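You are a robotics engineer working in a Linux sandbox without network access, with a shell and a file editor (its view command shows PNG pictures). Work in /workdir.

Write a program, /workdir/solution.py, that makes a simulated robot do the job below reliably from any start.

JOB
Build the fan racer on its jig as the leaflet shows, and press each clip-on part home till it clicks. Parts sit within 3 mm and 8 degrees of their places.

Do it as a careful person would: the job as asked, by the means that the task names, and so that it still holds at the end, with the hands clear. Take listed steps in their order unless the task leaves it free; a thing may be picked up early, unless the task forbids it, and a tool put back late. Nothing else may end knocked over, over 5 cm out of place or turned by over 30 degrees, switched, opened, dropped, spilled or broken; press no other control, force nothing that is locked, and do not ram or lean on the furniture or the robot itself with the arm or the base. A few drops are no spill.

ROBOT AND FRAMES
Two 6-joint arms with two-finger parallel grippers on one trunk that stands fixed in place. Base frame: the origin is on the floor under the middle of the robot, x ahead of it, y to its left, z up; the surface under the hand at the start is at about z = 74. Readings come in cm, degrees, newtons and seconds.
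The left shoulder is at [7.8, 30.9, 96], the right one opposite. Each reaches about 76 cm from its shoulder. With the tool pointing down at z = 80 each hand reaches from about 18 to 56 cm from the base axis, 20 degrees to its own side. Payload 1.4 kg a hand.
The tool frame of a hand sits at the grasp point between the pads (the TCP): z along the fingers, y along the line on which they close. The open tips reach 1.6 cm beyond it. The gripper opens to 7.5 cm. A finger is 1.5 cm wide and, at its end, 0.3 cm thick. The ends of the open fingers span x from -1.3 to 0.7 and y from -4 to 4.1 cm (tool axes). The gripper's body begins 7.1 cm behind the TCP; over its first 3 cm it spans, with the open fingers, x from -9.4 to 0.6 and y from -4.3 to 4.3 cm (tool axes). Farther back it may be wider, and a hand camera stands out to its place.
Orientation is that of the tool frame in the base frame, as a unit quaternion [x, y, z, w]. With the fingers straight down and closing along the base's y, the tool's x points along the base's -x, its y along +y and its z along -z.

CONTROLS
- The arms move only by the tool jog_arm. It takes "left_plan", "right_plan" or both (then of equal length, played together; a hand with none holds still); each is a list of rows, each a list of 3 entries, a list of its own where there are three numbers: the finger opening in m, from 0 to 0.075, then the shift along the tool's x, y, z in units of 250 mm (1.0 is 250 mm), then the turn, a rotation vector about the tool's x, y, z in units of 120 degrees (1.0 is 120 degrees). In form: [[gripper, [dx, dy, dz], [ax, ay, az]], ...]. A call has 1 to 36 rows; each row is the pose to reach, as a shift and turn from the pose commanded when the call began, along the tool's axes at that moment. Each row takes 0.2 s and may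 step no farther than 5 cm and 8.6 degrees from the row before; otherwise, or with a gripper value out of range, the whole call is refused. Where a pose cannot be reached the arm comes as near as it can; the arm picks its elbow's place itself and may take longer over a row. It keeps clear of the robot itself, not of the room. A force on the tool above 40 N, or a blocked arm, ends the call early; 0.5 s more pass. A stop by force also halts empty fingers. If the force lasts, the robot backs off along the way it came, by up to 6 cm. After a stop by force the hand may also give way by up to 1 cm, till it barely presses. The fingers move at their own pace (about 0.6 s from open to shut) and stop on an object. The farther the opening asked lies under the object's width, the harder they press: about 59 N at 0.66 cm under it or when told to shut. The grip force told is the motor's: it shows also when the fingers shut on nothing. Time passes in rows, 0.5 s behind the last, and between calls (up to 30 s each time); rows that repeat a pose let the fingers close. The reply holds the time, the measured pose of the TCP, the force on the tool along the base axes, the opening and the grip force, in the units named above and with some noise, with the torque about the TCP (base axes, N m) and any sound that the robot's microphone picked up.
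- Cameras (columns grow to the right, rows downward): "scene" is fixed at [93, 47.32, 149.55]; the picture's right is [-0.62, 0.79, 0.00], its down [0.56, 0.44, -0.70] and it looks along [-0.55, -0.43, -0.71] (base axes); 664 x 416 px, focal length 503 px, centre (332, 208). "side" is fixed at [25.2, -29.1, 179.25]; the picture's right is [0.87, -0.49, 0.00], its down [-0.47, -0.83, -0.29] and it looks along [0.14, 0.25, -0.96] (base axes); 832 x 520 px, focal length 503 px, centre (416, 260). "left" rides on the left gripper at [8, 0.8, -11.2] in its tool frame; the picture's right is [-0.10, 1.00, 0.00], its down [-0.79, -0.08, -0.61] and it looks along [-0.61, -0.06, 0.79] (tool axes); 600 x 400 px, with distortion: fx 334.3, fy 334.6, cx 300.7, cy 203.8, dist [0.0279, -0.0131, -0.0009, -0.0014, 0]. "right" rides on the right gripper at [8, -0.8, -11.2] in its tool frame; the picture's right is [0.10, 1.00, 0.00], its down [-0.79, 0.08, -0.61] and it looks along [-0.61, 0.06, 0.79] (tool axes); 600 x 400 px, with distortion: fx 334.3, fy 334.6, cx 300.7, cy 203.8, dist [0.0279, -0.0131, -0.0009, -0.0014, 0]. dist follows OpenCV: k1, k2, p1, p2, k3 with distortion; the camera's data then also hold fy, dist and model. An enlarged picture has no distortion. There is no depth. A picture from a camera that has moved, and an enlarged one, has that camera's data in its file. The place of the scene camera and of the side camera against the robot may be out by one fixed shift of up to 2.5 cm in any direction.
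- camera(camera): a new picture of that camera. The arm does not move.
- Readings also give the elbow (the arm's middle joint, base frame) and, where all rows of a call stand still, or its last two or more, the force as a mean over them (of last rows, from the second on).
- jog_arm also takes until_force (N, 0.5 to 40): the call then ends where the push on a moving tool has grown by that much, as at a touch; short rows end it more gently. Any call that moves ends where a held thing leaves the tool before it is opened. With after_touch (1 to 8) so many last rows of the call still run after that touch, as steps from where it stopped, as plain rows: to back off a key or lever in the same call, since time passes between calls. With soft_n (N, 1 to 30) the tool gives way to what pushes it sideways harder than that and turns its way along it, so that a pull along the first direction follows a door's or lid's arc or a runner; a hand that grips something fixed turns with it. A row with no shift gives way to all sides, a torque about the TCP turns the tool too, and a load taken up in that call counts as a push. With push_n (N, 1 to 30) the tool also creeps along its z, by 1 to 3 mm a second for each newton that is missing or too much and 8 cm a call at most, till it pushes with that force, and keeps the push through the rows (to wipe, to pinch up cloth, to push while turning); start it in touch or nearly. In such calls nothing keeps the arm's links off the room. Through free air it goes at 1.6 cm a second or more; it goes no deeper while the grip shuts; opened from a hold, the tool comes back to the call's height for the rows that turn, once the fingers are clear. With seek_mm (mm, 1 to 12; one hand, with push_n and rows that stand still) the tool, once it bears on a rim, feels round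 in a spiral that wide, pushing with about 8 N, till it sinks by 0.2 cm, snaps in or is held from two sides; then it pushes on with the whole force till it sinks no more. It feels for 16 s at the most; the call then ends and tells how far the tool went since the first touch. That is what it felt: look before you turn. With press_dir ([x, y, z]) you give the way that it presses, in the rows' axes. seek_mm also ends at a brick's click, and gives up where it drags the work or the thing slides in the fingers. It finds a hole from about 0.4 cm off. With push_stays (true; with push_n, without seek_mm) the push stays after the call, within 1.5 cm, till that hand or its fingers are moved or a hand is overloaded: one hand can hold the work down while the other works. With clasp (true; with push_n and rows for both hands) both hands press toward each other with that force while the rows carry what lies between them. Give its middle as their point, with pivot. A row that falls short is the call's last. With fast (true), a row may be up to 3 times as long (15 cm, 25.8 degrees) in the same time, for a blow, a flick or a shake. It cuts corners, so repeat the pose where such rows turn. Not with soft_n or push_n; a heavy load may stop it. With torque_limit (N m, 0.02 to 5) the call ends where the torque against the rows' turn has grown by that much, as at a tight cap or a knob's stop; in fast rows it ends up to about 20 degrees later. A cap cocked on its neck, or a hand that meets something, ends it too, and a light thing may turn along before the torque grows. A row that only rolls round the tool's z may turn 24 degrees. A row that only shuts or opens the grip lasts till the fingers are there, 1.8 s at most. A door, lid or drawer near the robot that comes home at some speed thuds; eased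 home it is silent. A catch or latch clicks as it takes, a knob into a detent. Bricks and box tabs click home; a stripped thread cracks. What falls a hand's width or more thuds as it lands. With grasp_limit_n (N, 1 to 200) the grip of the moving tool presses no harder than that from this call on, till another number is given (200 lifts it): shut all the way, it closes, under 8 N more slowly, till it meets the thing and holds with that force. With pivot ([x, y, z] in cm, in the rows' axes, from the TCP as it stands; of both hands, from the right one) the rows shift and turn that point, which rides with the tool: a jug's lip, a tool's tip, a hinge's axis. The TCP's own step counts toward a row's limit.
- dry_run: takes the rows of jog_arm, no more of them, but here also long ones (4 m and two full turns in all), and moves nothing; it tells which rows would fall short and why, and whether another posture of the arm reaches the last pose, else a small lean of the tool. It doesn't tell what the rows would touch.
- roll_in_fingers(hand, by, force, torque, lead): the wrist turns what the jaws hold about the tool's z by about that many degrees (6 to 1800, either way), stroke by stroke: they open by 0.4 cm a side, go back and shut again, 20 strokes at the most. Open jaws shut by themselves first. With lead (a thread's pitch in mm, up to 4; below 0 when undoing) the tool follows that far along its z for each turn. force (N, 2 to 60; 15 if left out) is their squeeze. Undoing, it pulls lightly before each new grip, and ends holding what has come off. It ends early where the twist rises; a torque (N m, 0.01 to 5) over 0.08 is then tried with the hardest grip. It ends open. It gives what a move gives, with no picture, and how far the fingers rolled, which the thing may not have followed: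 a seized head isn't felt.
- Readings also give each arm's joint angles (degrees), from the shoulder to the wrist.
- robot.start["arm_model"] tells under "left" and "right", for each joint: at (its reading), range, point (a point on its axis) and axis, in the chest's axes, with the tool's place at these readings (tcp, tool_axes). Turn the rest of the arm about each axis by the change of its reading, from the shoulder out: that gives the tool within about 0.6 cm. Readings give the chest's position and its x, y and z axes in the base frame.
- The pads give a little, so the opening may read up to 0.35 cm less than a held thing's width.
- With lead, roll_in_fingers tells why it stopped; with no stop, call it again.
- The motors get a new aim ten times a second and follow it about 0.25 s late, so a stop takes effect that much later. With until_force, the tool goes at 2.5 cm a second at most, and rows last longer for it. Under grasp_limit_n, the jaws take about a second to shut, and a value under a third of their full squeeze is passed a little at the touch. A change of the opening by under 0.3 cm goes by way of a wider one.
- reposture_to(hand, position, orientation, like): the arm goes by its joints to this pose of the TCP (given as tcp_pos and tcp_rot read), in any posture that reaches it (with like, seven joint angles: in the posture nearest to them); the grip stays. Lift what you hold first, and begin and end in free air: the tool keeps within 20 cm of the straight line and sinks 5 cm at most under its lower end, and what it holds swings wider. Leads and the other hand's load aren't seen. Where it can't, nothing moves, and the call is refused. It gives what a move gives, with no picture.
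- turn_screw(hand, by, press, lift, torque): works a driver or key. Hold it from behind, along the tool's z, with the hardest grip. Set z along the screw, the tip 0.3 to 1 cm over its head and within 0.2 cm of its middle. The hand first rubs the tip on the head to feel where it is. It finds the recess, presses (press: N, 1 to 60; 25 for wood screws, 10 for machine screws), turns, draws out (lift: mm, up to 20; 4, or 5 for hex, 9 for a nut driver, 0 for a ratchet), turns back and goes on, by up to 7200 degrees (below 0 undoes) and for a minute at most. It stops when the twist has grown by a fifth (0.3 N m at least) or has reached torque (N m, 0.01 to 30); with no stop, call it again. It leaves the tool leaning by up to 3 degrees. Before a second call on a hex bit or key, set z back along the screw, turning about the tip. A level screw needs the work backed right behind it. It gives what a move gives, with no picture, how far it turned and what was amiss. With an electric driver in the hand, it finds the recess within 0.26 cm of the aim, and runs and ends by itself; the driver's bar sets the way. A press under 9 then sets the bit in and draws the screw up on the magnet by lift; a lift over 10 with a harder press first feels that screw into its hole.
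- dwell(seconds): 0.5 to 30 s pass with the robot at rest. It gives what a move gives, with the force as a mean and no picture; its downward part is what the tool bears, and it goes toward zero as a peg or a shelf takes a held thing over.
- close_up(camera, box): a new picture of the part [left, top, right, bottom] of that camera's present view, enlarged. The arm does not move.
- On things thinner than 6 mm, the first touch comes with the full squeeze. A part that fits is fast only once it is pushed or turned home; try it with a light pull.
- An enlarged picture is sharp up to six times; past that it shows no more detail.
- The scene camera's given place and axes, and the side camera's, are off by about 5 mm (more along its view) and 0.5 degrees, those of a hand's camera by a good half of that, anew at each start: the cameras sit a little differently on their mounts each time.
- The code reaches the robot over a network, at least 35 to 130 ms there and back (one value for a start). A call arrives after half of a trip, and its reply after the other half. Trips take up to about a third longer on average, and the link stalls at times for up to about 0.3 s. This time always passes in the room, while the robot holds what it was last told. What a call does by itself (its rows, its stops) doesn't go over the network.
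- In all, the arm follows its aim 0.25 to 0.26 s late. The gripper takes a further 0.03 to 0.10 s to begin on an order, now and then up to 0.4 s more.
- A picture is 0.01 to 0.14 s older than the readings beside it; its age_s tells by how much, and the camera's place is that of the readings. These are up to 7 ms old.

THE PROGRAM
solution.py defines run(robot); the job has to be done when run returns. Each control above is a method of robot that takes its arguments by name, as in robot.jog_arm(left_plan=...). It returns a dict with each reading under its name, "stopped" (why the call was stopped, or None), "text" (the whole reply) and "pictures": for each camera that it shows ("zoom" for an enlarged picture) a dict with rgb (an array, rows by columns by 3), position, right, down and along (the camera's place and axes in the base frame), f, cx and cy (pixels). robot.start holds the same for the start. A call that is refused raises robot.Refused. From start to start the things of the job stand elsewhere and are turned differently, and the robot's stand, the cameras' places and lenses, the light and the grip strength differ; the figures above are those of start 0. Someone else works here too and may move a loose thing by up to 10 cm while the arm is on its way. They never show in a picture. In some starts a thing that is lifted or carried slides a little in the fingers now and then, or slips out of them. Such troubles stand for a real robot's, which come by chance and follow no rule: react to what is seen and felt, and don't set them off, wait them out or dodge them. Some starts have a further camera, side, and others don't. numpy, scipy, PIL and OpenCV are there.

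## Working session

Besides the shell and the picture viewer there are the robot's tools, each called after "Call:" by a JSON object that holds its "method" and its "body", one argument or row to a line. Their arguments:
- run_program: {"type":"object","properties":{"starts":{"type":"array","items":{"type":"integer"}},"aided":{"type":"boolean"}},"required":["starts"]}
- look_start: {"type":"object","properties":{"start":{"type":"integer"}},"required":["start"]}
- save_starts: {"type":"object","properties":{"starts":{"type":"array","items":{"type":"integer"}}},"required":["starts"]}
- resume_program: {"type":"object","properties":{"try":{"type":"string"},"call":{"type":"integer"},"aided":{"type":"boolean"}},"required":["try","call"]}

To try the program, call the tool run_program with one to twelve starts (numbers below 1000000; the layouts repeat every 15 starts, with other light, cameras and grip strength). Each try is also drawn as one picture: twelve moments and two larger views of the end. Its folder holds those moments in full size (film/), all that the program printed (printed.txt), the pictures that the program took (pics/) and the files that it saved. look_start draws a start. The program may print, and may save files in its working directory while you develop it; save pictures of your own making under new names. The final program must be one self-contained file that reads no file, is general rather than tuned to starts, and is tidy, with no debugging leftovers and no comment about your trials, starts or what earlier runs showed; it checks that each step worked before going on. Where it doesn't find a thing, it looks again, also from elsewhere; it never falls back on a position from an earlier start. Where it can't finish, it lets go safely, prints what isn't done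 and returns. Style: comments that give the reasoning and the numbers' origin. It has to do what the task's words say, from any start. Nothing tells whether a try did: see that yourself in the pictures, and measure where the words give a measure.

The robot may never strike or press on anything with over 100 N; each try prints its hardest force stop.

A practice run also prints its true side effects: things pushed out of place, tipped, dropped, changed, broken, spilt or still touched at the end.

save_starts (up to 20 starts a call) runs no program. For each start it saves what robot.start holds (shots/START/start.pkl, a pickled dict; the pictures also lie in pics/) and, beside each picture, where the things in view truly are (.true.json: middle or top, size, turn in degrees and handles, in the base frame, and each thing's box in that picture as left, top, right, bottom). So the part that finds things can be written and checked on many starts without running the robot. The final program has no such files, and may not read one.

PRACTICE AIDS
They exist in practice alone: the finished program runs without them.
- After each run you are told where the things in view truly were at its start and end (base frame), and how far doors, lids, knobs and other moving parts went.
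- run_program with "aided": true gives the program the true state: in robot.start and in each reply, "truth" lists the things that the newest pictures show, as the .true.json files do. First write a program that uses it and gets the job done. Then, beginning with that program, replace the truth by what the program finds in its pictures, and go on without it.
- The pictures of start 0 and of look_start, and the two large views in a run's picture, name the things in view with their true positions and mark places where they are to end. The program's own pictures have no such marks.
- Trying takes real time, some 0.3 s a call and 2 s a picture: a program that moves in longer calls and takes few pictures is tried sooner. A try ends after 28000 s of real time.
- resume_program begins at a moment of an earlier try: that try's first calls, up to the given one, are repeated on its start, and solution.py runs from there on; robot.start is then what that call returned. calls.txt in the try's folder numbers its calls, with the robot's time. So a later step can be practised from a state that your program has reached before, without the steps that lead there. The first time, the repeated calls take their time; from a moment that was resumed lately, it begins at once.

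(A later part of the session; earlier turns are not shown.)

```bash
cd /workdir && cat src/d_arm.py
```

```text
# ---------------------------------------------------------------------------------------------
# The arms. Their joints here are: azimuth, shoulder, elbow, wrist pitch, wrist side and roll (degrees).
# ---------------------------------------------------------------------------------------------
# The links' sizes follow from the robot's arm model. The limits keep some degrees from the joints' ends,
# and the elbow away from the stretched arm.
SIDES = dict(left=1, right=-1)
UPPER_ARM, FOREARM, CRANK, WRIST_LINK = 26.4, 25.224, 13.762, 7.4
WRIST_TO_TCP = np.array([4.4, 0, 16.63])
LOWEST, HIGHEST = np.array([-95, -40, 30, -85, -80, -114]), np.array([95, 110, 165, 85, 80, 114])
# Friction: a joint comes to rest this far behind its aim when it has turned down, or up (measured in free air).
LAG = np.array([[-0.22, -1.08, -0.55, -0.45, -0.41, -0.35], [0.25, 0.78, 0.68, 0.45, 0.41, 0.35]])
STIFFNESS = np.array([80, 80, 80, 10, 10, 10])      # N m per radian that a joint is held off its aim
WIDEST = 7.5


def shoulder_of(side):
    return np.array([6.0, 30.0 * SIDES[side], 96.0])


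def forward(side, joints):
    """The tool's pose at some joint angles, and how it turns and shifts per degree of each."""
    azimuth, shoulder, elbow, pitch, lean, roll = np.moveaxis(rad(joints), -1, 0)[..., None]
    out, across = np.cos(azimuth) * EX + np.sin(azimuth) * EY, np.cos(azimuth) * EY - np.sin(azimuth) * EX
    toward = lambda angle: np.sin(angle) * out + np.cos(angle) * EZ
    link = toward(shoulder + elbow + pitch)
    steps = [0 * out + shoulder_of(side), 2 * out, UPPER_ARM * toward(shoulder),
             FOREARM * toward(shoulder + elbow - rad(CRANK)), WRIST_LINK * link, 0 * out]
    hinges = np.cumsum(np.stack(steps, -2), -2)
    z, level = np.cos(lean) * link + np.sin(lean) * across, np.cross(across, link)
    x = np.cos(roll) * level + np.sin(roll) * np.cross(z, level)
    T = np.zeros(x.shape[:-1] + (4, 4)) + np.eye(4)
    T[..., :3, :3] = np.stack([x, np.cross(z, x), z], -1)
    T[..., :3, 3] = hinges[..., 5, :] + T[..., :3, :3] @ WRIST_TO_TCP
    axes = np.stack([0 * out + EZ, across, across, across, -level, z], -2)
    rates = np.concatenate([axes, np.cross(axes, T[..., None, :3, 3] - hinges)], -1)
    return T, rad(np.swapaxes(rates, -1, -2))


def inverse(side, T):
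    """The joint angles for some tool poses; out of reach, the elbow comes out stretched."""
    x, z = T[..., :3, 0], T[..., :3, 2]
    wrist = T[..., :3, 3] - T[..., :3, :3] @ WRIST_TO_TCP - shoulder_of(side)
    out = unit(wrist * (1, 1, 0))
    across = np.cross(EZ, out)
    dot = lambda a, b: (a * b).sum(-1)
    link = unit(z - dot(z, across)[..., None] * across)
    far, high = dot(wrist - WRIST_LINK * link, out) - 2, (wrist - WRIST_LINK * link)[..., 2]
    bend = np.arccos(np.clip((far ** 2 + high ** 2 - UPPER_ARM ** 2 - FOREARM ** 2) / (2 * UPPER_ARM * FOREARM), -1, 1))
    shoulder = np.arctan2(far, high) - np.arctan2(FOREARM * np.sin(bend), UPPER_ARM + FOREARM * np.cos(bend))
    elbow, level = bend + rad(CRANK), np.cross(across, link)
    pitch = np.arctan2(dot(link, out), link[..., 2]) % (2 * np.pi) - shoulder - elbow
    return deg(np.stack([np.arctan2(out[..., 1], out[..., 0]), shoulder, elbow, pitch, np.arcsin(np.clip(dot(z, across), -1, 1)),
                         np.arctan2(dot(x, np.cross(z, level)), dot(x, level))], -1))


def leeway(joints):
    """How many degrees the joint that is nearest to its limit has left."""
    return np.minimum(joints - LOWEST, HIGHEST - joints).min(-1)


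class Flex:
    """How an arm's true pose differs from its readings, learnt by a Kalman filter from its camera.

    Each joint is off by a constant, by its sag, by a gain, by the play in its gears and by a remainder
    that is forgotten as the arm moves on. The robot's place and the tool's mount are a little off too."""

    def __init__(self, side):
        self.side = side
        self.values = np.zeros(42)
        self.values[18:24] = (-0.15, 0, 0, 0, -0.1, -0.1)
        self.rest = np.array([0.1, 0.12, 0.15, 0.2, 0.2, 0.25])
        self.spread = np.diag(np.r_[[2] * 6, 0.01, [0.8] * 4, 0.01, [0.2] * 6, [0.06] * 6, self.rest,
                                    0.003, 0.003, 0.01, 1.5, 1.5, 0.7, [0.005] * 3, [0.3] * 3] ** 2)

    def features(self, joints, slack):
        levers = deg(forward(self.side, joints)[1][..., 5, :]) / (1, 50, 30, 15, 15, 15)
        terms = (1, levers, rad(joints - (0, 30, 90, 45, 0, 0)), slack, 1)
        return np.stack(np.broadcast_arrays(*terms), -2)

    def bend(self, joints, slack=0):
        return (self.features(joints, slack) * self.values[:30].reshape(5, 6)).sum(-2)

    @property
    def play(self):
        return self.values[18:24]

    def mounts(self):
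        return nudged(np.eye(4), self.values[30:36]), nudged(np.eye(4), self.values[36:])

    def tool(self, angles):
        """The tool's true pose at some true joint angles."""
        stand, mount = self.mounts()
        return stand @ forward(self.side, angles)[0] @ mount

    def angles(self, T):
        stand, mount = self.mounts()
        return inverse(self.side, inv(stand) @ T @ inv(mount))

    def slopes(self, joints, slack, point):
        """How a frame that rides on the tool at this point turns and shifts with each of the values."""
        T, rates = forward(self.side, joints + self.bend(joints, slack))
        carried = lambda arm: np.block([[np.eye(3), np.zeros((3, 3))], [-skew(arm), np.eye(3)]])
        arm = T[:3, :3] @ point
        by_joints = np.hstack([rates * row for row in self.features(joints, slack)])
        return carried(arm) @ np.c_[by_joints, carried(T[:3, 3]), np.kron(np.eye(2), T[:3, :3])]

    def forget(self, travel):
        """The remainder is new after some 25 degrees of travel."""
        kept = np.ones(42)
        kept[24:30] = np.exp(-travel / 25)
        self.values *= kept
        self.spread *= np.outer(kept, kept)
        self.spread[24:30, 24:30] += np.diag(self.rest ** 2 * (1 - kept[24:30] ** 2))

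    def unsettle(self, degrees):
        self.spread[24:30, 24:30] += np.diag((self.rest / self.rest[0] * degrees) ** 2)

    def learn(self, slopes, node):
        """Takes in what a fit has made of a node whose prior came from these slopes."""
        expected = slopes @ self.spread @ slopes.T
        gain = self.spread @ slopes.T @ np.linalg.inv(expected)
        self.values += gain @ gap(node.T, node.prior)
        self.spread -= gain @ (expected - node.spread) @ gain.T


class Arm:
    """One arm, steered by its true joint angles: the readings plus what Flex adds to them."""

    def __init__(self, robot, side):
        self.robot, self.side, self.flex = robot, side, Flex(side)
        self.opening, self.slack, self.aim = WIDEST, np.zeros(6), None
        self.joints = inverse(side, self.pose_in(robot.start))
        self.note(robot.start)
        self.eye_read = inv(self.pose_in(robot.start)) @ camera_pose(robot.start["pictures"][side])
        self.eye = self.eye_read.copy()

    def pose_in(self, reply):
        return pose(Rotation.from_quat(reply[f"{self.side}_tcp_rot"]).as_matrix(), reply[f"{self.side}_tcp_pos"])

    def note_pose(self, T):
        joints = inverse(self.side, T)
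        self.slack = np.clip(self.slack + (joints - self.joints) / 0.15, -1, 1)     # the play is about 0.15 degrees each way
        self.flex.forget(norm(joints - self.joints))
        self.joints = joints

    def note(self, reply):
        self.note_pose(self.pose_in(reply))
        self.width, self.force = reply[f"{self.side}_width"], np.array(reply[f"{self.side}_wrist_force"])
        self.reply = reply
        return reply

    @property
    def angles(self):
        return self.joints + self.flex.bend(self.joints, self.slack)

    @property
    def tool(self):
        return self.flex.tool(self.angles)

    def readings_for(self, angles):
        return angles - self.flex.bend(angles - self.flex.bend(angles))

    @property
    def astray(self):
        """Whether it has come to rest farther from its aim than friction accounts for."""
        return self.aim is None or np.abs(inverse(self.side, self.aim) - self.joints).max() > 4

    def regain_aim(self):
        """Rows count from the last aim, which a stop leaves unknown; a move to a given pose sets it anew."""
        self.aim = forward(self.side, self.joints)[0]
        self.note(self.robot.reposture_to(hand=self.side, position=self.aim[:3, 3].tolist(),
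                                          orientation=Rotation.from_matrix(self.aim[:3, :3]).as_quat().tolist()))

    def send(self, aims, **options):
        """Plays some aims (poses as the arm reads them), cut into rows that are short enough."""
        rows, last = [], self.aim
        for aim in aims:
            step = gap(aim, last)
            count = int(max(norm(step[3:]) / 4.8, deg(norm(step[:3])) / 8.3)) + 1
            rows += [nudged(last, step * k / count) for k in range(1, count)] + [aim]
            last = aim
        for first in range(0, len(rows), 36):
            chunk = rows[first:first + 36]
            plan = [[self.opening / 100, (D[:3, 3] / 25).tolist(), (deg(logr(D)) / 120).tolist()] for D in inv(self.aim) @ chunk]
            self.aim = chunk[-1]
            self.note(self.robot.jog_arm(**{f"{self.side}_plan": plan}, **options))
            if self.reply["stopped"]:
                self.aim = None
                break
        return self.reply

    def aims_for(self, way):
        """The aims that take the joints along a way of true angles. A joint that is to move is aimed ahead
        by its friction and play; one that is to stay is aimed at the middle of its dead band."""
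        aims, angles, slack = [], self.angles, self.slack
        for goal in way:
            heading = np.sign(goal - angles) * (np.abs(goal - angles) > 0.012)
            angles, slack = np.where(heading, goal, angles), np.where(heading, heading, slack)
            joints = angles - self.flex.bend(self.readings_for(angles), slack)
            aims.append(joints + LAG.mean(0) + heading * (LAG[1] - LAG[0]) / 2)
        return list(forward(self.side, np.array(aims))[0])

    def follow(self, way, rest=0, **options):
        """The first row only takes up the dead bands; else the joints would start one after the other, and the tool swerve."""
        if self.aim is None:
            self.regain_aim()
        aims = self.aims_for([self.angles + np.clip(way[0] - self.angles, -0.015, 0.015), *way])
        return self.send(aims + aims[-1:] * rest, **options)

    def line_to(self, goal, step):
        """The true angles along the straight line to a pose, in steps that shrink toward its end."""
        start = self.tool
        twist = gap(goal, start)
        length, left = max(norm(twist[3:]), deg(norm(twist[:3])) / 3, 1e-6), [0.0]
        while left[0] + 1.5 * min(step, 0.25 + 0.7 * left[0]) < length:
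            left.insert(0, left[0] + min(step, 0.25 + 0.7 * left[0]))
        return list(self.flex.angles(np.array([nudged(start, twist * (1 - d / length)) for d in left])))

    def move(self, goal, step=2.5, **options):
        return self.follow(self.line_to(goal, step), **options)

    def settle(self, goal, back, within, point=(0, 0, TIP), tries=6):
        """Comes to a pose from the direction back, till a point on the tool is within so many cm of its
        place across that direction. The joints stick and slip, so each arrival differs by about a
        millimetre; coming anew leaves them all leaning the way on."""
        lead = np.zeros(3)
        for attempt in range(tries + 1):
            miss = apply(goal, point) - apply(self.tool, point)
            along = miss @ back
            off = norm(miss - along * back)
            if attempt == tries or (off < within * (1 + 0.12 * attempt) and abs(along) < 0.15):
                return off
            lead += miss * (0.4 if attempt else 0)
            self.follow(self.flex.angles(np.array([moved(goal, lead + back * d) for d in (0.5, 0.5, 0.25, 0)])))

    def push(self, force, point, rows=2):
        """Bears on what the hand touches with a force that acts at a point. Each joint is aimed beyond where it
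        is by its share of the load; an aim straight beyond the tool would make the soft wrist shove sideways."""
        if self.aim is None:
            self.regain_aim()
        load = np.r_[np.cross(point - self.tool[:3, 3], force), force] / 100
        lean, friction = deg(load @ deg(forward(self.side, self.angles)[1]) / STIFFNESS), (LAG[1] - LAG[0]) / 2
        aim = forward(self.side, self.joints + LAG.mean(0) + lean + np.clip(lean, -friction, friction))[0]
        return self.send([nudged(self.aim, gap(aim, self.aim) * k / rows) for k in range(1, rows + 1)])

    def grip(self, opening, **options):
        """Sets the fingers and waits for them."""
        self.opening = float(np.clip(opening, 0, WIDEST))
        if self.aim is None:
            self.regain_aim()
        return self.send([self.aim], **options)
```

```bash
cd /workdir && cat src/e_plan.py
```

```text
# ---------------------------------------------------------------------------------------------
# Planning: where there is room for the gripper, and how a part gets from where it lies to its seat.
# ---------------------------------------------------------------------------------------------
def finger_points():
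    """Points on the fingers' edges and outer faces at an opening of 0, and whether each lies on an outer face."""
    points = []
    for depth in (0, 0.25, 0.5, 0.8, 1.1, 1.4, 1.8, 2.2, 2.7, 3.2, 3.8, 4.4, 5.1, 5.8, 6.6):
        back, inner, outer = (np.interp(depth, TIP - FINGER[:, 0], FINGER[:, k]) for k in (1, 2, 3))
        points += [(x, inner, TIP - depth, 0) for x in np.linspace(back, 0.6, 2 if depth else 4)]
        points += [(x, outer, TIP - depth, 1) for x in np.linspace(back, 0.6, 3 if depth else 4)]
    points = np.vstack([np.array(points) * (1, s, 1, 1) for s in BOTH])
    return points[:, :3], points[:, 3]


def bulk_points():
    """Points on the gripper's body, the wrist behind it, and the camera with its rod."""
    body = [(x, y, z) for x, y, z in product(np.linspace(-9.4, 0.7, 7), np.linspace(-4.8, 4.8, 7), (-6.9, -9, -11))
            if z > -7 or x in (-9.4, 0.7) or abs(y) > 4.7]
    wrist = [(4.5 * np.cos(a) - WRIST_TO_TCP[0], 4.5 * np.sin(a), z) for a in np.arange(10) * np.pi / 5 for z in (-14, -17, -21)]
    camera = [(8.3 + x, y, z - 11.5) for x, z in ((1.5, 0), (0, 1.5), (-1.5, 0), (0, -1.5)) for y in (-1.8, 0, 1.8)]
    return np.array(body + wrist + camera + [(x, 0, -11) for x in (2, 3.5, 5)])


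FINGER_POINTS, OUTER = finger_points()
BULK_POINTS = bulk_points()


class Space:
    """A map of the heights of some things, kept once for each of some margins around them."""
    CELL, XS, YS = 0.1, np.arange(5, 90, 0.1), np.arange(-66, 66, 0.1)
    MARGINS = np.array([0, 0.1, 0.2, 0.3, 0.5, 0.9, 2.0])

    def __init__(self, solids):
        layers = np.zeros((len(self.MARGINS), len(self.XS), len(self.YS)), np.float32)
        for shape, T in solids:
            np.maximum(layers[0], skyline(shape, T, self.XS, self.YS), out=layers[0])
        for k, more in enumerate(np.diff(self.MARGINS)):
            size = 2 * round(more / self.CELL) + 1
            layers[k + 1] = cv2.dilate(layers[k], cv2.getStructuringElement(cv2.MORPH_ELLIPSE, (size, size))) + np.float32(0.6 * more)
        self.top, self.layers = layers[0], layers.reshape(len(layers), -1)

    def cells(self, points):
        rows, columns = (np.clip((points[..., k] - line[0]) / self.CELL + 0.5, 0, len(line) - 1).astype(np.int32)
                         for k, line in enumerate((self.XS, self.YS)))
        return rows * len(self.YS) + columns

    def height(self, points, layer=0):
        return self.layers[layer][self.cells(points)]

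    def clearance(self, points, layer):
        """How high the lowest of each set of points is over that layer."""
        return (points[..., 2] - self.height(points, layer)).min(-1)

    def level(self, points, layers):
        """How many of these layers each set of points is above."""
        cells, left, count = self.cells(points), np.arange(len(points)), np.zeros(len(points), int)
        for layer in layers:
            left = left[(points[left, :, 2] > self.layers[layer][cells[left]]).all(-1)]
            count[left] += 1
        return count


def gripper_points(tools, widths, spare):
    """The points of the fingers, from where they hold to spare outside that, and of the bulk, at some tool poses."""
    tools = tools.astype(np.float32)
    fingers = np.tile(FINGER_POINTS.astype(np.float32), (len(tools), 1, 1))
    fingers[..., 1] += np.sign(FINGER_POINTS[:, 1]) * (np.reshape(widths, (-1, 1)) / 2 + spare * OUTER)
    return [p @ tools[:, :3, :3].swapaxes(1, 2) + tools[:, None, :3, 3] for p in (fingers, BULK_POINTS.astype(np.float32))]


def stance_costs(arm, space, tools, widths, spare, away):
    """What speaks against each of some tool poses (inf where it can't be taken), and the margin that
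    the fingers have there. The tool must also be able to stand off by away (in the world's axes)."""
    costs, room = np.full(len(tools), np.inf), np.zeros(len(tools))
    chosen = np.flatnonzero(tools[:, 2, 2] < 0)
    off = tools[chosen].copy()
    off[:, :3, 3] += np.broadcast_to(away, (len(tools), 3))[chosen]
    joints, joints_off = arm.flex.angles(tools[chosen]), arm.flex.angles(off)
    joints, joints_off = (j - arm.flex.values[:6] for j in (joints, joints_off))
    left = np.minimum(leeway(joints), leeway(joints_off) + 2)
    wrist = tools[chosen, :3, 3] - tools[chosen, :3, :3] @ WRIST_TO_TCP - shoulder_of(arm.side)
    fine = (left > 2) & (norm(wrist[:, :2], axis=1) > 18) & (wrist[:, 1] * SIDES[arm.side] > -48)     # clear of itself and the other arm
    chosen, left = chosen[fine], left[fine]
    # A leaning tool gives its camera a grazing view, and the pose may yet have to be corrected by some degrees.
    costs[chosen] = 1.5 * np.exp(-(left - 2) / 5) + 3 * (1 + tools[chosen, 2, 2]) + 4 * np.maximum(-tools[chosen, 2, 0] - 0.5, 0)
    for some in np.array_split(chosen, len(chosen) // 2000 + 1):
        fingers, bulk = gripper_points(tools[some], widths[some], spare)
        level = space.level(fingers, range(5))
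        costs[some] += np.array([np.inf, 7, 3.5, 1.5, 0.5, 0])[level] + np.array([np.inf, 4, 1, 0])[space.level(bulk, (4, 5, 6))]
        room[some] = space.MARGINS[level - 1]
    return costs, room


def pinch_grasps(pieces, frame, low, high, slack=0.035):
    """All grasps on the two faces of a part that lie at the heights low and high in some frame: for each
    the tool's pose in the part's frame, the middle of the pads' touch, the width, its weakness and its family."""
    cell, corners = 0.1, apply(frame, pieces.hull)
    us, vs = (np.arange(c.min() - 2.45, c.max() + 2.5, cell) for c in corners.T[:2])
    top, bottom = skyline(pieces, frame, us, vs), -skyline(pieces, np.diag([1, 1, -1, 1]) @ frame, us, vs)
    faces = ((np.abs(top - high) < slack) & (np.abs(bottom - low) < slack)).astype(np.float32)
    blocked = ((top > high + 0.07) | (bottom < low - 0.07)).astype(np.float32)
    grid = np.stack(np.meshgrid(us, vs, indexing="ij"), -1)
    offsets = np.stack(np.mgrid[-70:71, -70:71], -1) * cell
    total = lambda image, mask: cv2.filter2D(image, -1, mask.astype(np.float32), borderType=cv2.BORDER_CONSTANT)
    found = []
    for angle, flip in product(rad(np.arange(0, 360, 6)), BOTH):
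        z = np.array([np.cos(angle), np.sin(angle), 0])
        R = np.array([np.cross(flip * EZ, z), flip * EZ, z]).T
        x, depth = offsets @ R[:2, 0], -offsets @ z[:2]
        outline = lambda grown: (depth > -grown) & (x < 0.6 + grown) & (x > -0.58 - 0.9 * depth - 1.3 * grown)
        pad = (outline(-0.15) & (x > -0.9) & (depth < 2.6))[42:-42, 42:-42]
        count = total(faces, pad)
        good = (count > 3.5) & (total(blocked, outline(0.15)) + total(faces, outline(0) & (depth > 3.2)) < 0.5)
        for step in range(2, 9):
            rows, columns = (step * k for k in np.nonzero(good[::step, ::step]))
            if len(rows) <= 70:
                break
        count = count[rows, columns]
        u, v, squares = (total(faces * np.float32(g), pad)[rows, columns] / count for g in (grid[..., 0], grid[..., 1], (grid ** 2).sum(-1)))
        # A wide patch of touch keeps the part from turning between the pads, and a large one forgives a miss.
        weakness = 0.6 / np.sqrt(np.maximum(squares - u * u - v * v, 0.004)) + 0.4 / (cell * np.sqrt(count))
        for tip, middle, weak in zip(grid[rows, columns], zip(u, v), weakness):
            tool = pose(R, np.r_[tip, (low + high) / 2] - TIP * z)
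            if ((corners - tool[:3, 3]) @ z).min() > -6:        # nothing reaches the gripper's body
                found.append((inv(frame) @ tool, apply(inv(frame), (*middle, (low + high) / 2)), high - low, weak, angle + 7 * flip + 20 * high))
    return found


def propeller_grasps():
    """The propeller has no two faces to pinch. It is held at three points of its rim: one finger on a blade's
    tip, the other across the two other blades, for which the fingers lean till their slanting edges lie nearly flat."""
    found = []
    for way, tilt in product(BOTH, (36, 40, 44)):
        frame = turn(EZ, 8 - 2 * way)       # its x runs from the one finger to the other
        z = np.array([0, way * np.sin(rad(tilt)), -np.cos(rad(tilt))])
        x = np.array([0, way * np.cos(rad(tilt)), np.sin(rad(tilt))])
        rise = 4.2 * np.tan(rad(48 - tilt))
        heel = min(-0.1, (0.5 if way > 0 else -0.1) - rise)
        corner = np.array([-0.6, 1.98 * way, heel])
        tool = pose(np.array([x, np.cross(z, x), z]).T, corner + 0.58 * x - TIP * z)
        found.append((frame @ tool, np.array([0, 0, 0.5]), 5.5, 2.0, 100 * way + tilt))
    return found


class Grasps:
    """The grasps of one kind of part, as arrays."""

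    def __init__(self, kind):
        found = [grasp for pinch in KINDS[kind].pinches for grasp in pinch_grasps(FELT_SHAPES[kind], *pinch)] or propeller_grasps()
        self.tool, self.touch, self.width, self.weakness, family = (np.array(column) for column in zip(*found))
        self.family = np.unique(family, return_inverse=True)[1]

    def best(self, costs, count):
        """The cheapest few grasps of each family, i.e. of each way to come at a pair of faces."""
        order = np.lexsort((costs, self.family))
        rank = np.arange(len(order)) - np.searchsorted(self.family[order], self.family[order])
        return order[(rank < count) & np.isfinite(costs[order])]


grasps_of = lru_cache(Grasps)


def resting(shape, down):
    """The direction in a shape that ends up pointing down when it is let go with this one down."""
    planes = ConvexHull(shape.hull).equations
    weights = shape.skin[2].sum(0)
    depths = -planes @ np.r_[weights @ shape.skin[0] / weights.sum(), 1]
    for _ in range(12):     # it tips onto the facet that is under its middle, again and again
        down = planes[(planes[:, :3] @ down / depths).argmax(), :3]
    return down


def stances(arm, space, poses, alike, tools, widths, spare, away=None):
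    """For each pose of a part and each grasp: the cost, the number of the part's best look-alike, and the
    fingers' margin. The tool stands off by away, or else 4 cm back."""
    world = (poses[:, None, None] @ alike[:, None] @ tools).reshape(-1, 4, 4)
    size = len(poses), len(alike), len(tools)
    costs, room = (a.reshape(size) for a in stance_costs(arm, space, world, np.broadcast_to(widths, size).ravel(), spare,
                                                         4 * world[:, :3, :3] @ BACK if away is None else away))
    best = costs.argmin(1)[:, None]
    return np.take_along_axis(costs, best, 1)[:, 0], best[:, 0], np.take_along_axis(room, best, 1)[:, 0]


class Route:
    """The ways of one part to its seat. Where no grasp suits both the place where it lies and the seat,
    it is set down on the mat in between, turned or righted, and taken anew by either hand.
    With some points to keep from, it is only to be put aside."""
    DETOUR, TAKING_SPARE, PUTTING_SPARE = 4.0, 0.3, 0.15

    def __init__(self, arms, space, mat, part, seat, keep_from=()):
        self.arms, self.space, self.mat, self.part, self.seat, self.keep_from = arms, space, mat, part, seat, keep_from
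        self.kind, self.grasps = KINDS[part.kind], grasps_of(part.kind)
        g = self.grasps
        self.taking = {arm: self.takes(arm, part.node.T[None], g.tool, g.width)[0][0] + g.weakness for arm in arms}
        self.seating = {arm: self.seats(arm, g.tool, g.width, g.touch)[0][0] + g.weakness for arm in arms}
        self.few = np.unique(np.concatenate([g.best(c, 1) for c in (g.weakness, *self.taking.values(), *self.seating.values())]))

    def takes(self, arm, poses, tools, widths):
        return stances(arm, self.space, poses, self.kind.alike, tools, widths, self.TAKING_SPARE)

    def puts(self, arm, poses, tools, widths):
        return stances(arm, self.space, poses, self.kind.alike, tools, widths, self.PUTTING_SPARE, 3 * EZ)

    def seats(self, arm, tools, widths, touches):
        """A part that is held off its middle tends to tip as it is pressed, and one that is held high is aimed badly."""
        costs, spin, room = stances(arm, self.space, moved(self.seat, self.kind.drop * EZ)[None], self.kind.spins, tools, widths,
                                    self.PUTTING_SPARE, 3 * self.seat[:3, 2])
        return costs + norm(touches[:, :2], axis=1) * (0.6 if self.kind.clips else 0.2) + 0.15 * np.abs(touches[:, 2]), spin, room

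    def spots(self, count):
        """Some well spread places on the mat with room around them, as near as may be to both arms."""
        space, size = self.space, norm(self.part.shape.hull[:, :2], axis=1).max()
        free = cv2.distanceTransform((np.abs(space.top - MAT_Z) < 0.1).astype(np.uint8), cv2.DIST_L2, 5).ravel() * space.CELL
        places = apply(self.mat, [(x, y, 0) for x in np.arange(-13, 14) for y in np.arange(-34, 35)])
        room = free[space.cells(places)] - size
        merit = np.where(room > 0.8, np.minimum(room, 3.5) - 0.1 * np.abs(places[:, 0] - 40) - 0.05 * np.abs(places[:, 1]), -np.inf)
        for point in self.keep_from:
            merit[norm(places - point, axis=1) < 13] = -np.inf
        found = []
        while len(found) < count and np.isfinite(merit.max()):
            found.append(places[merit.argmax()])
            merit[norm(places - found[-1], axis=1) < 7] = -np.inf
        return found

    def postures(self):
        """The ways for the part to lie in between, each with the ways to be let go so that it falls that way.
        One regrasp turns it by a quarter at most, so from its back it goes by way of a side."""
        shape, down = self.part.shape, -self.part.node.T[2, :3]
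        if down[2] < -0.7:
            return [(np.eye(4), [np.eye(4)])]
        downs = [-EZ]
        for start in [down] + [s * axis for axis in (EX, EY) for s in BOTH if down[2] > 0.5]:
            if all(np.max(self.kind.alike[:, :3, :3] @ resting(shape, start) @ other) < 0.9 for other in downs):
                downs.append(resting(shape, start))
        found = []
        for side in downs:
            lying = pose(aligning(side, -EZ))
            leans = [turn(axis, 13 * s) @ lying for axis in (EX, EY) for s in BOTH
                     if resting(shape, -(turn(axis, 16 * s) @ lying)[2, :3]) @ side > 0.98]
            found.append((lying, [lying] + leans * bool(side @ down < 0.7)))
        return found

    @cached_property
    def rests(self):
        """Poses to let the part go in, the cost of going on from each, and that of going by one with each of the few grasps."""
        hull, g, postures = self.part.shape.hull, self.grasps, self.postures()
        stand = lambda T: shift(0, 0, -apply(T, hull)[:, 2].min()) @ T
        lying, let_go, falls_to, risks = [], [], [], []
        for spot, (posture, leans) in product(self.spots(6 if len(postures) < 3 else 3), postures):
            for yaw in turns(EZ, 12)[:max(12 // ((posture @ self.kind.alike @ inv(posture))[:, 2, 2] > 0.99).sum(), 1)]:
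                let_go += [shift(*spot) @ yaw @ stand(lean) for lean in leans]
                falls_to += [len(lying)] * len(leans)
                risks += [self.DETOUR] + [self.DETOUR + 2] * (len(leans) - 1)
                lying.append(shift(*spot) @ yaw @ stand(posture))
        lying, let_go = np.reshape(lying, (-1, 4, 4)), np.reshape(let_go, (-1, 4, 4))
        few = g.tool[self.few], g.width[self.few]
        taking = {arm: self.takes(arm, lying, *few)[0] + g.weakness[self.few] for arm in self.arms}
        putting = {arm: self.puts(arm, let_go, *few)[0] for arm in self.arms}
        via = dict.fromkeys(self.arms, np.inf)
        for _ in range(len(postures) + 1):
            values = np.min([(taking[arm] + np.minimum(self.seating[arm][self.few], via[arm])).min(1) for arm in self.arms], 0)
            values = np.minimum(values, 60)[falls_to] + risks       # a dead end is still a place to put it
            via = {arm: (putting[arm] + values[:, None]).min(0, initial=np.inf) for arm in self.arms}
        return let_go, values, via

    @cached_property
    def start(self):
        """The best way to take the part up: the cost of the whole way, the arm and the grasp's number."""
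        totals = {arm: self.taking[arm] + (np.inf if len(self.keep_from) else self.seating[arm]) for arm in self.arms}
        least = sum(min(c.min() for c in costs.values()) for costs in (self.taking, self.seating))
        if np.isfinite([c.min() for c in self.taking.values()]).any() and not min(c.min() for c in totals.values()) < least + self.DETOUR + 2:
            for arm, total in totals.items():
                total[self.few] = np.minimum(total[self.few], self.taking[arm][self.few] + self.rests[2][arm])
        arm = min(totals, key=lambda a: totals[a].min())
        return totals[arm].min(), arm, totals[arm].argmin()

    def goal(self, arm, tool, number, to_seat=True):
        """Where to bring the part when a grasp has the tool at this pose in it: its pose there, and whether
        that is the seat. None if there is no place for it."""
        g = self.grasps
        cost, spin, _ = (a.item() for a in self.seats(arm, tool[None], g.width[number], g.touch[[number]]))
        cost = cost + g.weakness[number] if to_seat and not len(self.keep_from) else np.inf
        if not cost < min(c.min() for c in self.seating.values()) + self.DETOUR + 3:
            let_go, values, _ = self.rests
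            costs, alike, _ = (a[:, 0] for a in self.puts(arm, let_go, tool[None], g.width[number]))
            if (costs + values).min(initial=np.inf) + 1 < cost:
                best = (costs + values).argmin()
                return let_go[best] @ self.kind.alike[alike[best]], False
        return (self.seat @ self.kind.spins[spin], True) if np.isfinite(cost) else None
```

```bash
cd /workdir && cat src/g_bench.py
```

```text
# ---------------------------------------------------------------------------------------------
# The bench: what is where, and how the hands look and move about on it.
# ---------------------------------------------------------------------------------------------
class Trouble(Exception):
    """A step didn't work; the part has to be looked for again."""


class Part(Thing):
    """A part of the kit. It is sure once it has been inspected closely, till something touches it."""

    def __init__(self, kind, T):
        super().__init__(SHAPES[kind], T, 0)
        self.kind, self.sure, self.step, self.clipped = kind, False, None, False

    @property
    def centre(self):
        return apply(self.node.T, self.shape.middle)


def spread_of(degrees, cm, axes=np.eye(3)):
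    both = np.kron(np.eye(2), axes)
    return both @ np.diag(np.r_[rad(np.ones(3) * degrees), np.ones(3) * cm] ** 2) @ both.T


def tool_axes(heading, tilt, roll=0):
    """The tool pointing down, leant outward by tilt along a heading, and rolled."""
    return turn(EZ, heading) @ turn(EY, 180 - tilt) @ turn(EZ, roll)


def hand_model(opening):
    """What the hand hides from its own camera."""
    return Shape(fingers_model(opening, HIDDEN, 0.1) + [box((-9.4, 0.7), (-4.8, 4.8), (-11, -6.9), HIDDEN, trust=0)])


def sight_lines():
    """Frames whose z looks down in many directions, each rolled in many ways."""
    directions = [(0, 0)] + list(product(range(0, 360, 30), (15, 30, 42, 54)))
    return np.array([tool_axes(heading, slant, roll) for heading, slant in directions for roll in range(0, 360, 20)])


SIGHT_LINES = sight_lines()
PAST_THE_TIPS = unit([0, -0.15, 1])     # a ray of a hand's camera that passes just beyond the fingertips


class Listener:
    """Stands in for the robot and counts the clips that hold: one snaps as it takes and pops as it lets go."""

    def __init__(self, robot):
        self.robot, self.start, self.refused = robot, robot.start, robot.Refused
        self.snaps = self.clicks = 0

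    def __getattr__(self, control):
        def call(**arguments):
            reply = getattr(self.robot, control)(**arguments)
            for line in reply["text"].splitlines():
                if line.startswith("heard"):
                    self.snaps += line.count("snap")
                    self.clicks += line.count("snap") - line.count("pop")
                    LOG(f" <{line[7:]} {control} t={reply.get('time')}>", end="")  #D
            return reply
        return call


class Bench:
    """The robot, and what it knows of the things on the table."""

    def __init__(self, robot):
        self.robot = Listener(robot)
        self.arms = [Arm(self.robot, side) for side in SIDES]
        self.rng, self.tints = np.random.default_rng(0), dict.fromkeys(SIDES, np.zeros(3))
        self.parts, self.lost, self.shunned, self.mapped = [], [], [], (None, None)
        self.arm = self.held = self.hold = self.leaflet = None

    def lay_out(self, mat):
        """Besides the table there are the beam that bears the arms, and the walls of the room beside it."""
        self.mat, self.car = mat, mat @ CHASSIS_ON_MAT
        self.chassis = Thing(CHASSIS_SHAPE, self.car)
        self.fixed = [Thing(MAT_SHAPE, mat, lines=MAT_LINES), self.chassis]
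        self.room = [([box((0, 14), (-42, 42), (0, 91), ROOM)], np.eye(4)),
                     ([box((-70, 70), (s * 62, s * 90), (-70, 70), ROOM) for s in BOTH], mat)]

    @property
    def things(self):
        return self.fixed + self.parts

    def space(self, *without, unknown=()):
        """The heights of all that isn't held. Unknown are places where a part as tall as the guard might stand."""
        solids = [(t.shape, t.node.T) for t in self.things if t not in (*without, self.held)] + self.room
        # The leaflet stands somewhere behind the mat; till it has been seen, all of that side is left alone.
        leaflets = [self.leaflet] if self.leaflet is not None else [self.mat @ shift(19, y, -1.2) for y in (-12, 20)]
        solids += [(LEAFLET_SHAPE, T) for T in leaflets]
        if len(unknown):
            (x0, y0, _), (x1, y1, _) = unknown.min(0), unknown.max(0)
            solids.append(([box((x0 - 2, x1 + 2), (y0 - 2, y1 + 2), (TABLE_Z, MAT_Z + 8.5), ROOM)], np.eye(4)))
        key = np.round([T @ np.r_[shape[0].middle, 1] + T[0] for shape, T in solids], 2).tolist()
        if key != self.mapped[0]:
            self.mapped = key, Space(solids)
        return self.mapped[1]

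    # ---- moving

    def check(self, reply):
        if reply["stopped"]:
            raise Trouble(f"the arm was stopped: {reply['stopped']}")

    def way_to(self, arm, goal, space):
        """The true angles on a swing to a pose, drawn up and in as far as it takes to pass 2 cm clear of everything."""
        start, end = arm.angles, arm.flex.angles(goal)
        load = apply(arm.eye @ self.hold, self.held.shape.hull) if self.held and arm is self.arm else np.zeros((0, 3))
        ramp, best = np.linspace(0, 1, 40)[:, None], None
        for up, fold in ((0, 0), (4, 3), (8, 4), (8, 12), (14, 8), (14, 20), (22, 15), (22, 30), (32, 30), (32, 50)):
            raised = [np.clip(a + (0, -up, fold, (up - fold) / 2, 0, 0), np.minimum(LOWEST, a), np.maximum(HIGHEST, a)) for a in (start, end)]
            corners = [start, *raised, end]
            way = np.vstack([a + (b - a) * ramp[::step] for a, b, step in zip(corners, corners[1:], (3, 1, 3))])
            tools = arm.flex.tool(way)
            carried = load @ tools[:, :3, :3].swapaxes(1, 2) + tools[:, None, :3, 3]
            points = np.concatenate([*gripper_points(tools, np.full(len(tools), max(arm.opening, arm.width)), 0), carried], 1)
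            steps = np.array([apart(a, b) for a, b in zip(tools, tools[1:])])
            rows = np.r_[0, np.cumsum((steps / (4.2, 7.4)).max(1) + 1e-9)]
            wide, near = space.clearance(points, 6), space.clearance(points, 4)
            wanted = np.minimum(np.minimum(wide[0] + rows, wide[-1] + rows[-1] - rows), 1.0)
            wrists = tools[:, :3, 3] - tools[:, :3, :3] @ WRIST_TO_TCP - shoulder_of(arm.side)
            short = max((wanted - wide).max(), 3 * (min(near[0], near[-1], 0.5) - near).max(), 17 - norm(wrists[:, :2], axis=1).min())
            if best is None or short < best[0]:
                best = short, way, rows
            if short < 0.2:
                break
        short, way, rows = best
        if short > 1.5: self.log(f"   (way short by {short:.1f})")  #D
        marks = np.r_[np.linspace(0, max(rows[-1] - 0.4, 0), int(rows[-1]) + 2)[1:], rows[-1]]
        return np.array([np.interp(marks, rows, joint) for joint in way.T]).T

    def swing(self, arm, goal, space):
        for _ in range(2):
            self.check(arm.follow(self.way_to(arm, goal, space), rest=1))
            if not arm.astray:
                return
            self.log("   (astray)", arm.joints, inverse(arm.side, arm.aim))  #D
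            arm.regain_aim()
        raise Trouble(f"the {arm.side} arm doesn't get where it is sent")

    def park(self, arm, space):
        side = SIDES[arm.side]
        goal = moved(tool_axes(30 * side, 10), (29, 44 * side, 101))
        if norm(arm.tool[:3, 3] - goal[:3, 3]) > 8:
            self.swing(arm, goal, space)

    def travel(self, arm, goal, space=None):
        """Brings one arm to a pose; the other makes way first."""
        space = space or self.space()
        for other in self.arms:
            if other is not arm:
                self.park(other, space)
        self.arm = arm
        self.swing(arm, goal, space)

    # ---- looking

    def picture(self, camera, view=None, point=None, radius=0):
        """A camera's whole picture, or the part of a view of it that lies within radius of a point."""
        height, width = self.robot.start["pictures"][camera]["rgb"].shape[:2]
        size = np.array([width, height])
        middle, half = size / 2, size / 2
        if view is not None:
            half = half * np.clip(radius * view.f / norm(point - view.eye.T[:3, 3]) / half[1], 1 / 6, 1)
            middle = np.clip(view.pixels(point), half, size - half)
        return self.robot.close_up(camera=camera, box=[int(v) for v in np.r_[middle - half, middle + half]])["pictures"]["zoom"]

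    def closer(self, view, point, radius):
        return View(self.picture(self.arm.side, view, point, radius), view.eye, view.tint, view.hand)

    def expect(self, view):
        """Places the hand's camera, and the part that is held, where the arm's readings put them."""
        arm = self.arm
        view.slopes = arm.flex.slopes(arm.joints, arm.slack, arm.eye[:3, 3])
        view.eye = Node(arm.tool @ arm.eye, spread=view.slopes @ arm.flex.spread @ view.slopes.T)
        if self.held:
            self.held.node = Node(view.eye.T @ self.hold)
        view.tint = mat_tint(view, self.things)

    def hand_view(self):
        """A picture of the hand's camera, with the camera placed by the mat and the chassis in it. Where
        those aren't made out, it isn't locked and stays where the readings put it."""
        arm = self.arm
        picture = self.picture(arm.side)
        arm.note_pose(camera_pose(picture) @ inv(arm.eye_read))
        arm.flex.unsettle(0.04)
        view, spread = View(picture, None, self.tints[arm.side], (hand_model(arm.width), inv(arm.eye))), arm.flex.spread.copy()
        for again in range(3):
            self.expect(view)
            at_point = arm.flex.slopes(arm.joints, arm.slack, 6 * EZ)[3:]
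            doubt = np.sqrt(np.trace(at_point @ arm.flex.spread @ at_point.T))
            if doubt > 0.7 or again:
                align_roughly(view, self.things, self.rng)
                view.tint = mat_tint(view, self.things)
            fit = Fit([view], self.things, (1.2, 0.7, 0.4, 0.2) if doubt > 0.3 or again else (0.5, 0.25))
            # A fit that has gone astray finds under a tenth of the edges. One that is a square of the mat off misses the chassis.
            (lines, line_count, _), (edges, edge_count, _) = fit.support(printed=True), fit.support(self.chassis)
            view.locked = (edges > 0.25 and edge_count > 30) or (lines > 0.2 and line_count > 15 and doubt < 2 and (edges > 0.1 or edge_count < 60))
            if view.locked:
                self.tints[arm.side] = view.tint
                return view
            arm.flex.unsettle(0.3)
        self.log(f"   (unlocked {lines:.2f}/{line_count} {edges:.2f}/{edge_count} doubt {doubt:.1f})", self.shots + 1)  #D
        arm.flex.spread = spread
        self.expect(view)
        return view

    def look(self):
        """A view from where the hand is, which also tells the arm more about itself."""
        view = self.hand_view()
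        fit = None  #D
        if view.locked:
            fit = Fit([view], self.things, (0.12,))
            self.arm.flex.learn(view.slopes, view.eye)
        self.watch(fit, [view])  #D
        view.eye = Node(view.eye.T)
        return view

    def measure(self, part, belief):
        """Measures a lying part anew, from a belief (a node), and returns the share of its edges that were found."""
        view = self.hand_view()
        part.node = belief
        views, weight, part.weight = [view, self.closer(view, part.centre, part.shape.radius + 0.8)], part.weight, 1.0
        fit = Fit(views, self.things, (0.4, 0.2, 0.1, 0.06))
        self.watch(fit, views)  #D
        self.arm.flex.learn(view.slopes, view.eye)
        part.node, part.weight = Node(part.node.T), weight
        return fit.support(part)[0]

    def calibrate(self, arm, space):
        """Looks at the chassis from two postures, and finds the open fingers in the picture, which tells how
        the camera sits on its mount."""
        side, locks = SIDES[arm.side], 0
        for ahead, aside, tilt, roll in ((-8, 8, 12, 0), (-10, 8, 28, 25), (-12, 3, 20, -20), (-9, 12, 10, 40), (-13, 6, 30, 0)):
            self.travel(arm, moved(tool_axes(-10 * side, tilt, roll * side), self.car[:3, 3] + (ahead, aside * side, 13)), space)
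            view = self.look()
            locks += view.locked
            if locks < 2 or not view.locked:
                continue
            view.hand = None
            fingers = Thing(fingers_model(arm.width, BLACK), Node(view.eye.T @ inv(arm.eye), 0.25, 0.3))
            fit = Fit([view], self.things + [fingers], (0.6, 0.35, 0.2, 0.1, 0.06), spacing=4)
            self.log("cal", arm.side, round(fit.support(fingers)[0], 2), arm.flex.values[33:36], arm.flex.values[:6])  #D
            if fit.support(fingers)[0] > 0.3:
                before, arm.eye = arm.eye, inv(fingers.node.T) @ view.eye.T
                arm.flex.values[36:] = gap(arm.flex.mounts()[1] @ before @ inv(arm.eye), np.eye(4))
                return
        if locks < 2:
            raise Trouble(f"the {arm.side} camera doesn't make out the chassis")

    # ---- finding the parts

    def lookouts(self, arm, space, eyes):
        """The tool poses that put a camera's ray past the fingertips along the z of some frames, and their costs."""
        tools = eyes @ pose(aligning(PAST_THE_TIPS, EZ)) @ inv(arm.eye)
        widths = np.full(len(tools), WIDEST)
        costs = stance_costs(arm, space, tools, widths, 0, 0 * EZ)[0]
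        costs[space.clearance(gripper_points(tools, widths, 0)[0], 6) < 0] = np.inf
        return tools, costs

    def look_at(self, point, radius, earlier):
        """Views a point from close by and aslant, from a side that the earlier views don't show."""
        space, ways, options = self.space(), -SIGHT_LINES[:, :3, 2], []
        dislike = 8 * np.abs(ways[:, 2] - (0.68 if earlier else 0.8))
        dislike += 5 * (space.clearance(point + ways[:, None] * (radius + np.arange(0.5, 12, 0.5))[:, None], 3) < 0)
        for view in earlier:
            dislike += 12 * np.maximum(ways @ unit(view.eye.T[:3, 3] - point) - 0.65, 0)
        for arm, distance in product(self.arms, (19, 23, 28, 34)):
            tools, costs = self.lookouts(arm, space, shift(*point) @ SIGHT_LINES @ shift(0, 0, -distance))
            costs += dislike + distance / 4 + norm(arm.flex.angles(tools) - arm.angles, axis=1) / 80 + (arm is not self.arm)
            options.append((costs.min(), arm, tools[costs.argmin()]))
        cost, arm, tool = min(options, key=lambda option: option[0])
        if not np.isfinite(cost):
            raise Trouble("neither camera gets a sight of it")
        arm.opening = WIDEST
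        self.travel(arm, tool, space)
        return self.look()

    def tour(self, space, places):
        """A few pairs of an arm and a tool pose from which the cameras see some places about twice each."""
        options, sights, prices = [], [], []
        for arm in self.arms:
            eyes = self.rng.choice(SIGHT_LINES, 4000)
            eyes[:, :3, 3] = self.rng.choice(places, 4000) - eyes[:, :3, 2] * self.rng.uniform(24, 34, (4000, 1))
            tools, costs = self.lookouts(arm, space, eyes)
            tools, costs = tools[costs < 5], costs[costs < 5]
            view = View(self.robot.start["pictures"][arm.side], Node(arm.eye))
            grid = view.grid(10).swapaxes(0, 1)
            free = cast(arm.eye[:3, 3], view.rays(grid.reshape(-1, 2)), [(hand_model(0), np.eye(4))])[1] < 0
            free = cv2.erode(np.pad(free.reshape(grid.shape[:2]), 1).astype(np.uint8), np.ones((5, 5)))
            pixels = view.pixels((places - tools[:, None, :3, 3]) @ tools[:, :3, :3])
            cells = np.clip(pixels / 10 + 1, 0, np.array(free.shape) - 1).astype(int)
            rays = (tools @ arm.eye)[:, None, :3, 3] - places
            sharp = np.minimum(30 / norm(rays, axis=-1), 1) ** 2 * (unit(rays)[..., 2] > 0.55)
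            options += [(arm, tool) for tool in tools]
            sights.append(free[cells[..., 0], cells[..., 1]] * sharp)
            prices.append(costs)
        sights, prices, need, chosen = np.vstack(sights), np.concatenate(prices), np.ones(len(places)), []
        while options and len(chosen) < 18 and np.mean(need > 0.2) > 0.02:
            best = (sights @ need / (1 + prices / 8)).argmax()
            chosen.append(options[best])
            need, prices[best] = need * (1 - 0.75 * sights[best]), np.inf
        return sorted(chosen, key=lambda option: (option[0].side, -abs(option[1][1, 3])))

    def places(self, point, reach, ground):
        """A grid of the places within reach of a point, a centimetre over the ground. Nothing lies
        beyond the table's near edge, and the arms reach nothing that is far behind the mat."""
        low, high = apply(self.mat, [(-19.5, -58, 0), (28, 58, 0)])
        xs, ys, _ = (np.arange(max(c - reach, a), min(c + reach, b), 0.5) for c, a, b in zip(np.clip(point, low, high), low, high))
        grid = level_grid(xs, ys, 0.0)
        grid[..., 2] = np.maximum(ground.height(grid), TABLE_Z) + 1
        return grid

    def ground(self):
        """What a loose part may lie on."""
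        return Space([(t.shape, t.node.T) for t in self.fixed + [part for part in self.parts if part.step is not None]])

    def missing(self):
        kinds = [kind for kind, _ in STEPS]
        for part in self.parts:
            kinds.remove(part.kind)
        return kinds

    def forget(self, part):
        self.log("   LOST", part.kind, apply(inv(self.mat), part.centre))  #D
        self.parts.remove(part)
        self.lost.append(part.centre)

    def clues(self, views, but=None):
        """The clues in some views for what isn't known. Loose parts that they show to be gone are forgotten."""
        clues = [Clues(view, self.fixed) for view in views]
        for part in [part for part in self.parts if part is not but and part.step is None and is_gone(clues, part)]:
            self.forget(part)
        known = [part for part in self.parts if part is not but] + ([] if self.leaflet is None else [Thing(LEAFLET_SHAPE, self.leaflet)])
        for clue, thing in product(clues, known):
            clue.cover(thing)
        return clues

    def survey(self, point, reach):
        """Looks over the table within reach of a point for the parts that are missing."""
        ground, views = self.ground(), []
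        places = self.places(point, reach, ground)
        likely = places[::6, ::6].reshape(-1, 3)
        likely = likely[(np.abs(apply(inv(self.mat), likely)[:, :2]) < (21, 46)).all(1) | (reach < 30)]
        space = self.space(unknown=likely)
        for arm, tool in self.tour(space, likely):
            arm.opening = 0.0       # shut fingers hide less
            self.travel(arm, tool, space)
            views.append(self.look())
        clues = self.clues(views)
        if self.leaflet is None and reach > 30:
            self.leaflet = find_leaflet(clues, self.mat)
            clues = self.clues(views)
        found = identify(clues, places, self.missing(), ground, self.rng, self.shunned) if clues else []
        self.log(f"survey {reach}: {len(views)} views", "" if reach > 30 else [(k, (inv(self.mat) @ T)[:2, 3].round().tolist()) for k, T in found], end=" ")  #D
        self.parts += [Part(kind, T) for kind, T in found]
        self.log("missing", self.missing())  #D

    def inspect(self, part):
        """Finds out just how a part lies, from as many sides as it takes; it is forgotten if it isn't there."""
        views, close, verdict, ground = [], [], None, self.ground()
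        centre, radius = part.centre, part.shape.radius
        for count in range(1, 7):
            views.append(self.look_at(centre, radius, views))
            close.append(self.closer(views[-1], centre, radius + 1.5))
            self.watch(None, close[-1:], 1)  #D
            if count < 2:
                continue
            clues = self.clues(views, but=part)
            searches = [Search(part.kind, clues, patch, ground, self.rng)
                        for patch in patches(clues, self.places(centre, 4 + radius / 2, ground), KINDS[part.kind].paint)]
            search = max(searches, key=lambda s: s.merit, default=None)
            if search is None or search.share < 0.08:
                break
            verdict = Verdict(search, close, [Thing(t.shape, t.node.T, 0) for t in self.things if t is not part])
            found = apply(verdict.T if verdict.support > 0.2 else search.poses[0], part.shape.middle)
            # A close-up that was aimed beside the part shows too little of it.
            centred, centre = norm(found - centre) < 2 or count > 2, found
            if verdict.support > 0.28 and verdict.margin > 0.04 and centred or count > 3 and verdict.support < 0.2:
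                break
        self.log(f" inspect {part.kind} {count} views", verdict and f"sup {verdict.support:.2f} margin {verdict.margin:.2f} at {apply(inv(self.mat), centre).round(1)} tilt {deg(np.arccos(min(verdict.T[2, 2], 1))):.0f}", self.shots)  #D
        if verdict is None or verdict.support < 0.2:
            self.shunned += [(part.kind, centre)] * (verdict is not None)
            self.forget(part)
            raise Trouble(f"the {part.kind} isn't where it was thought to be")
        part.node, part.sure = Node(verdict.T), True
```

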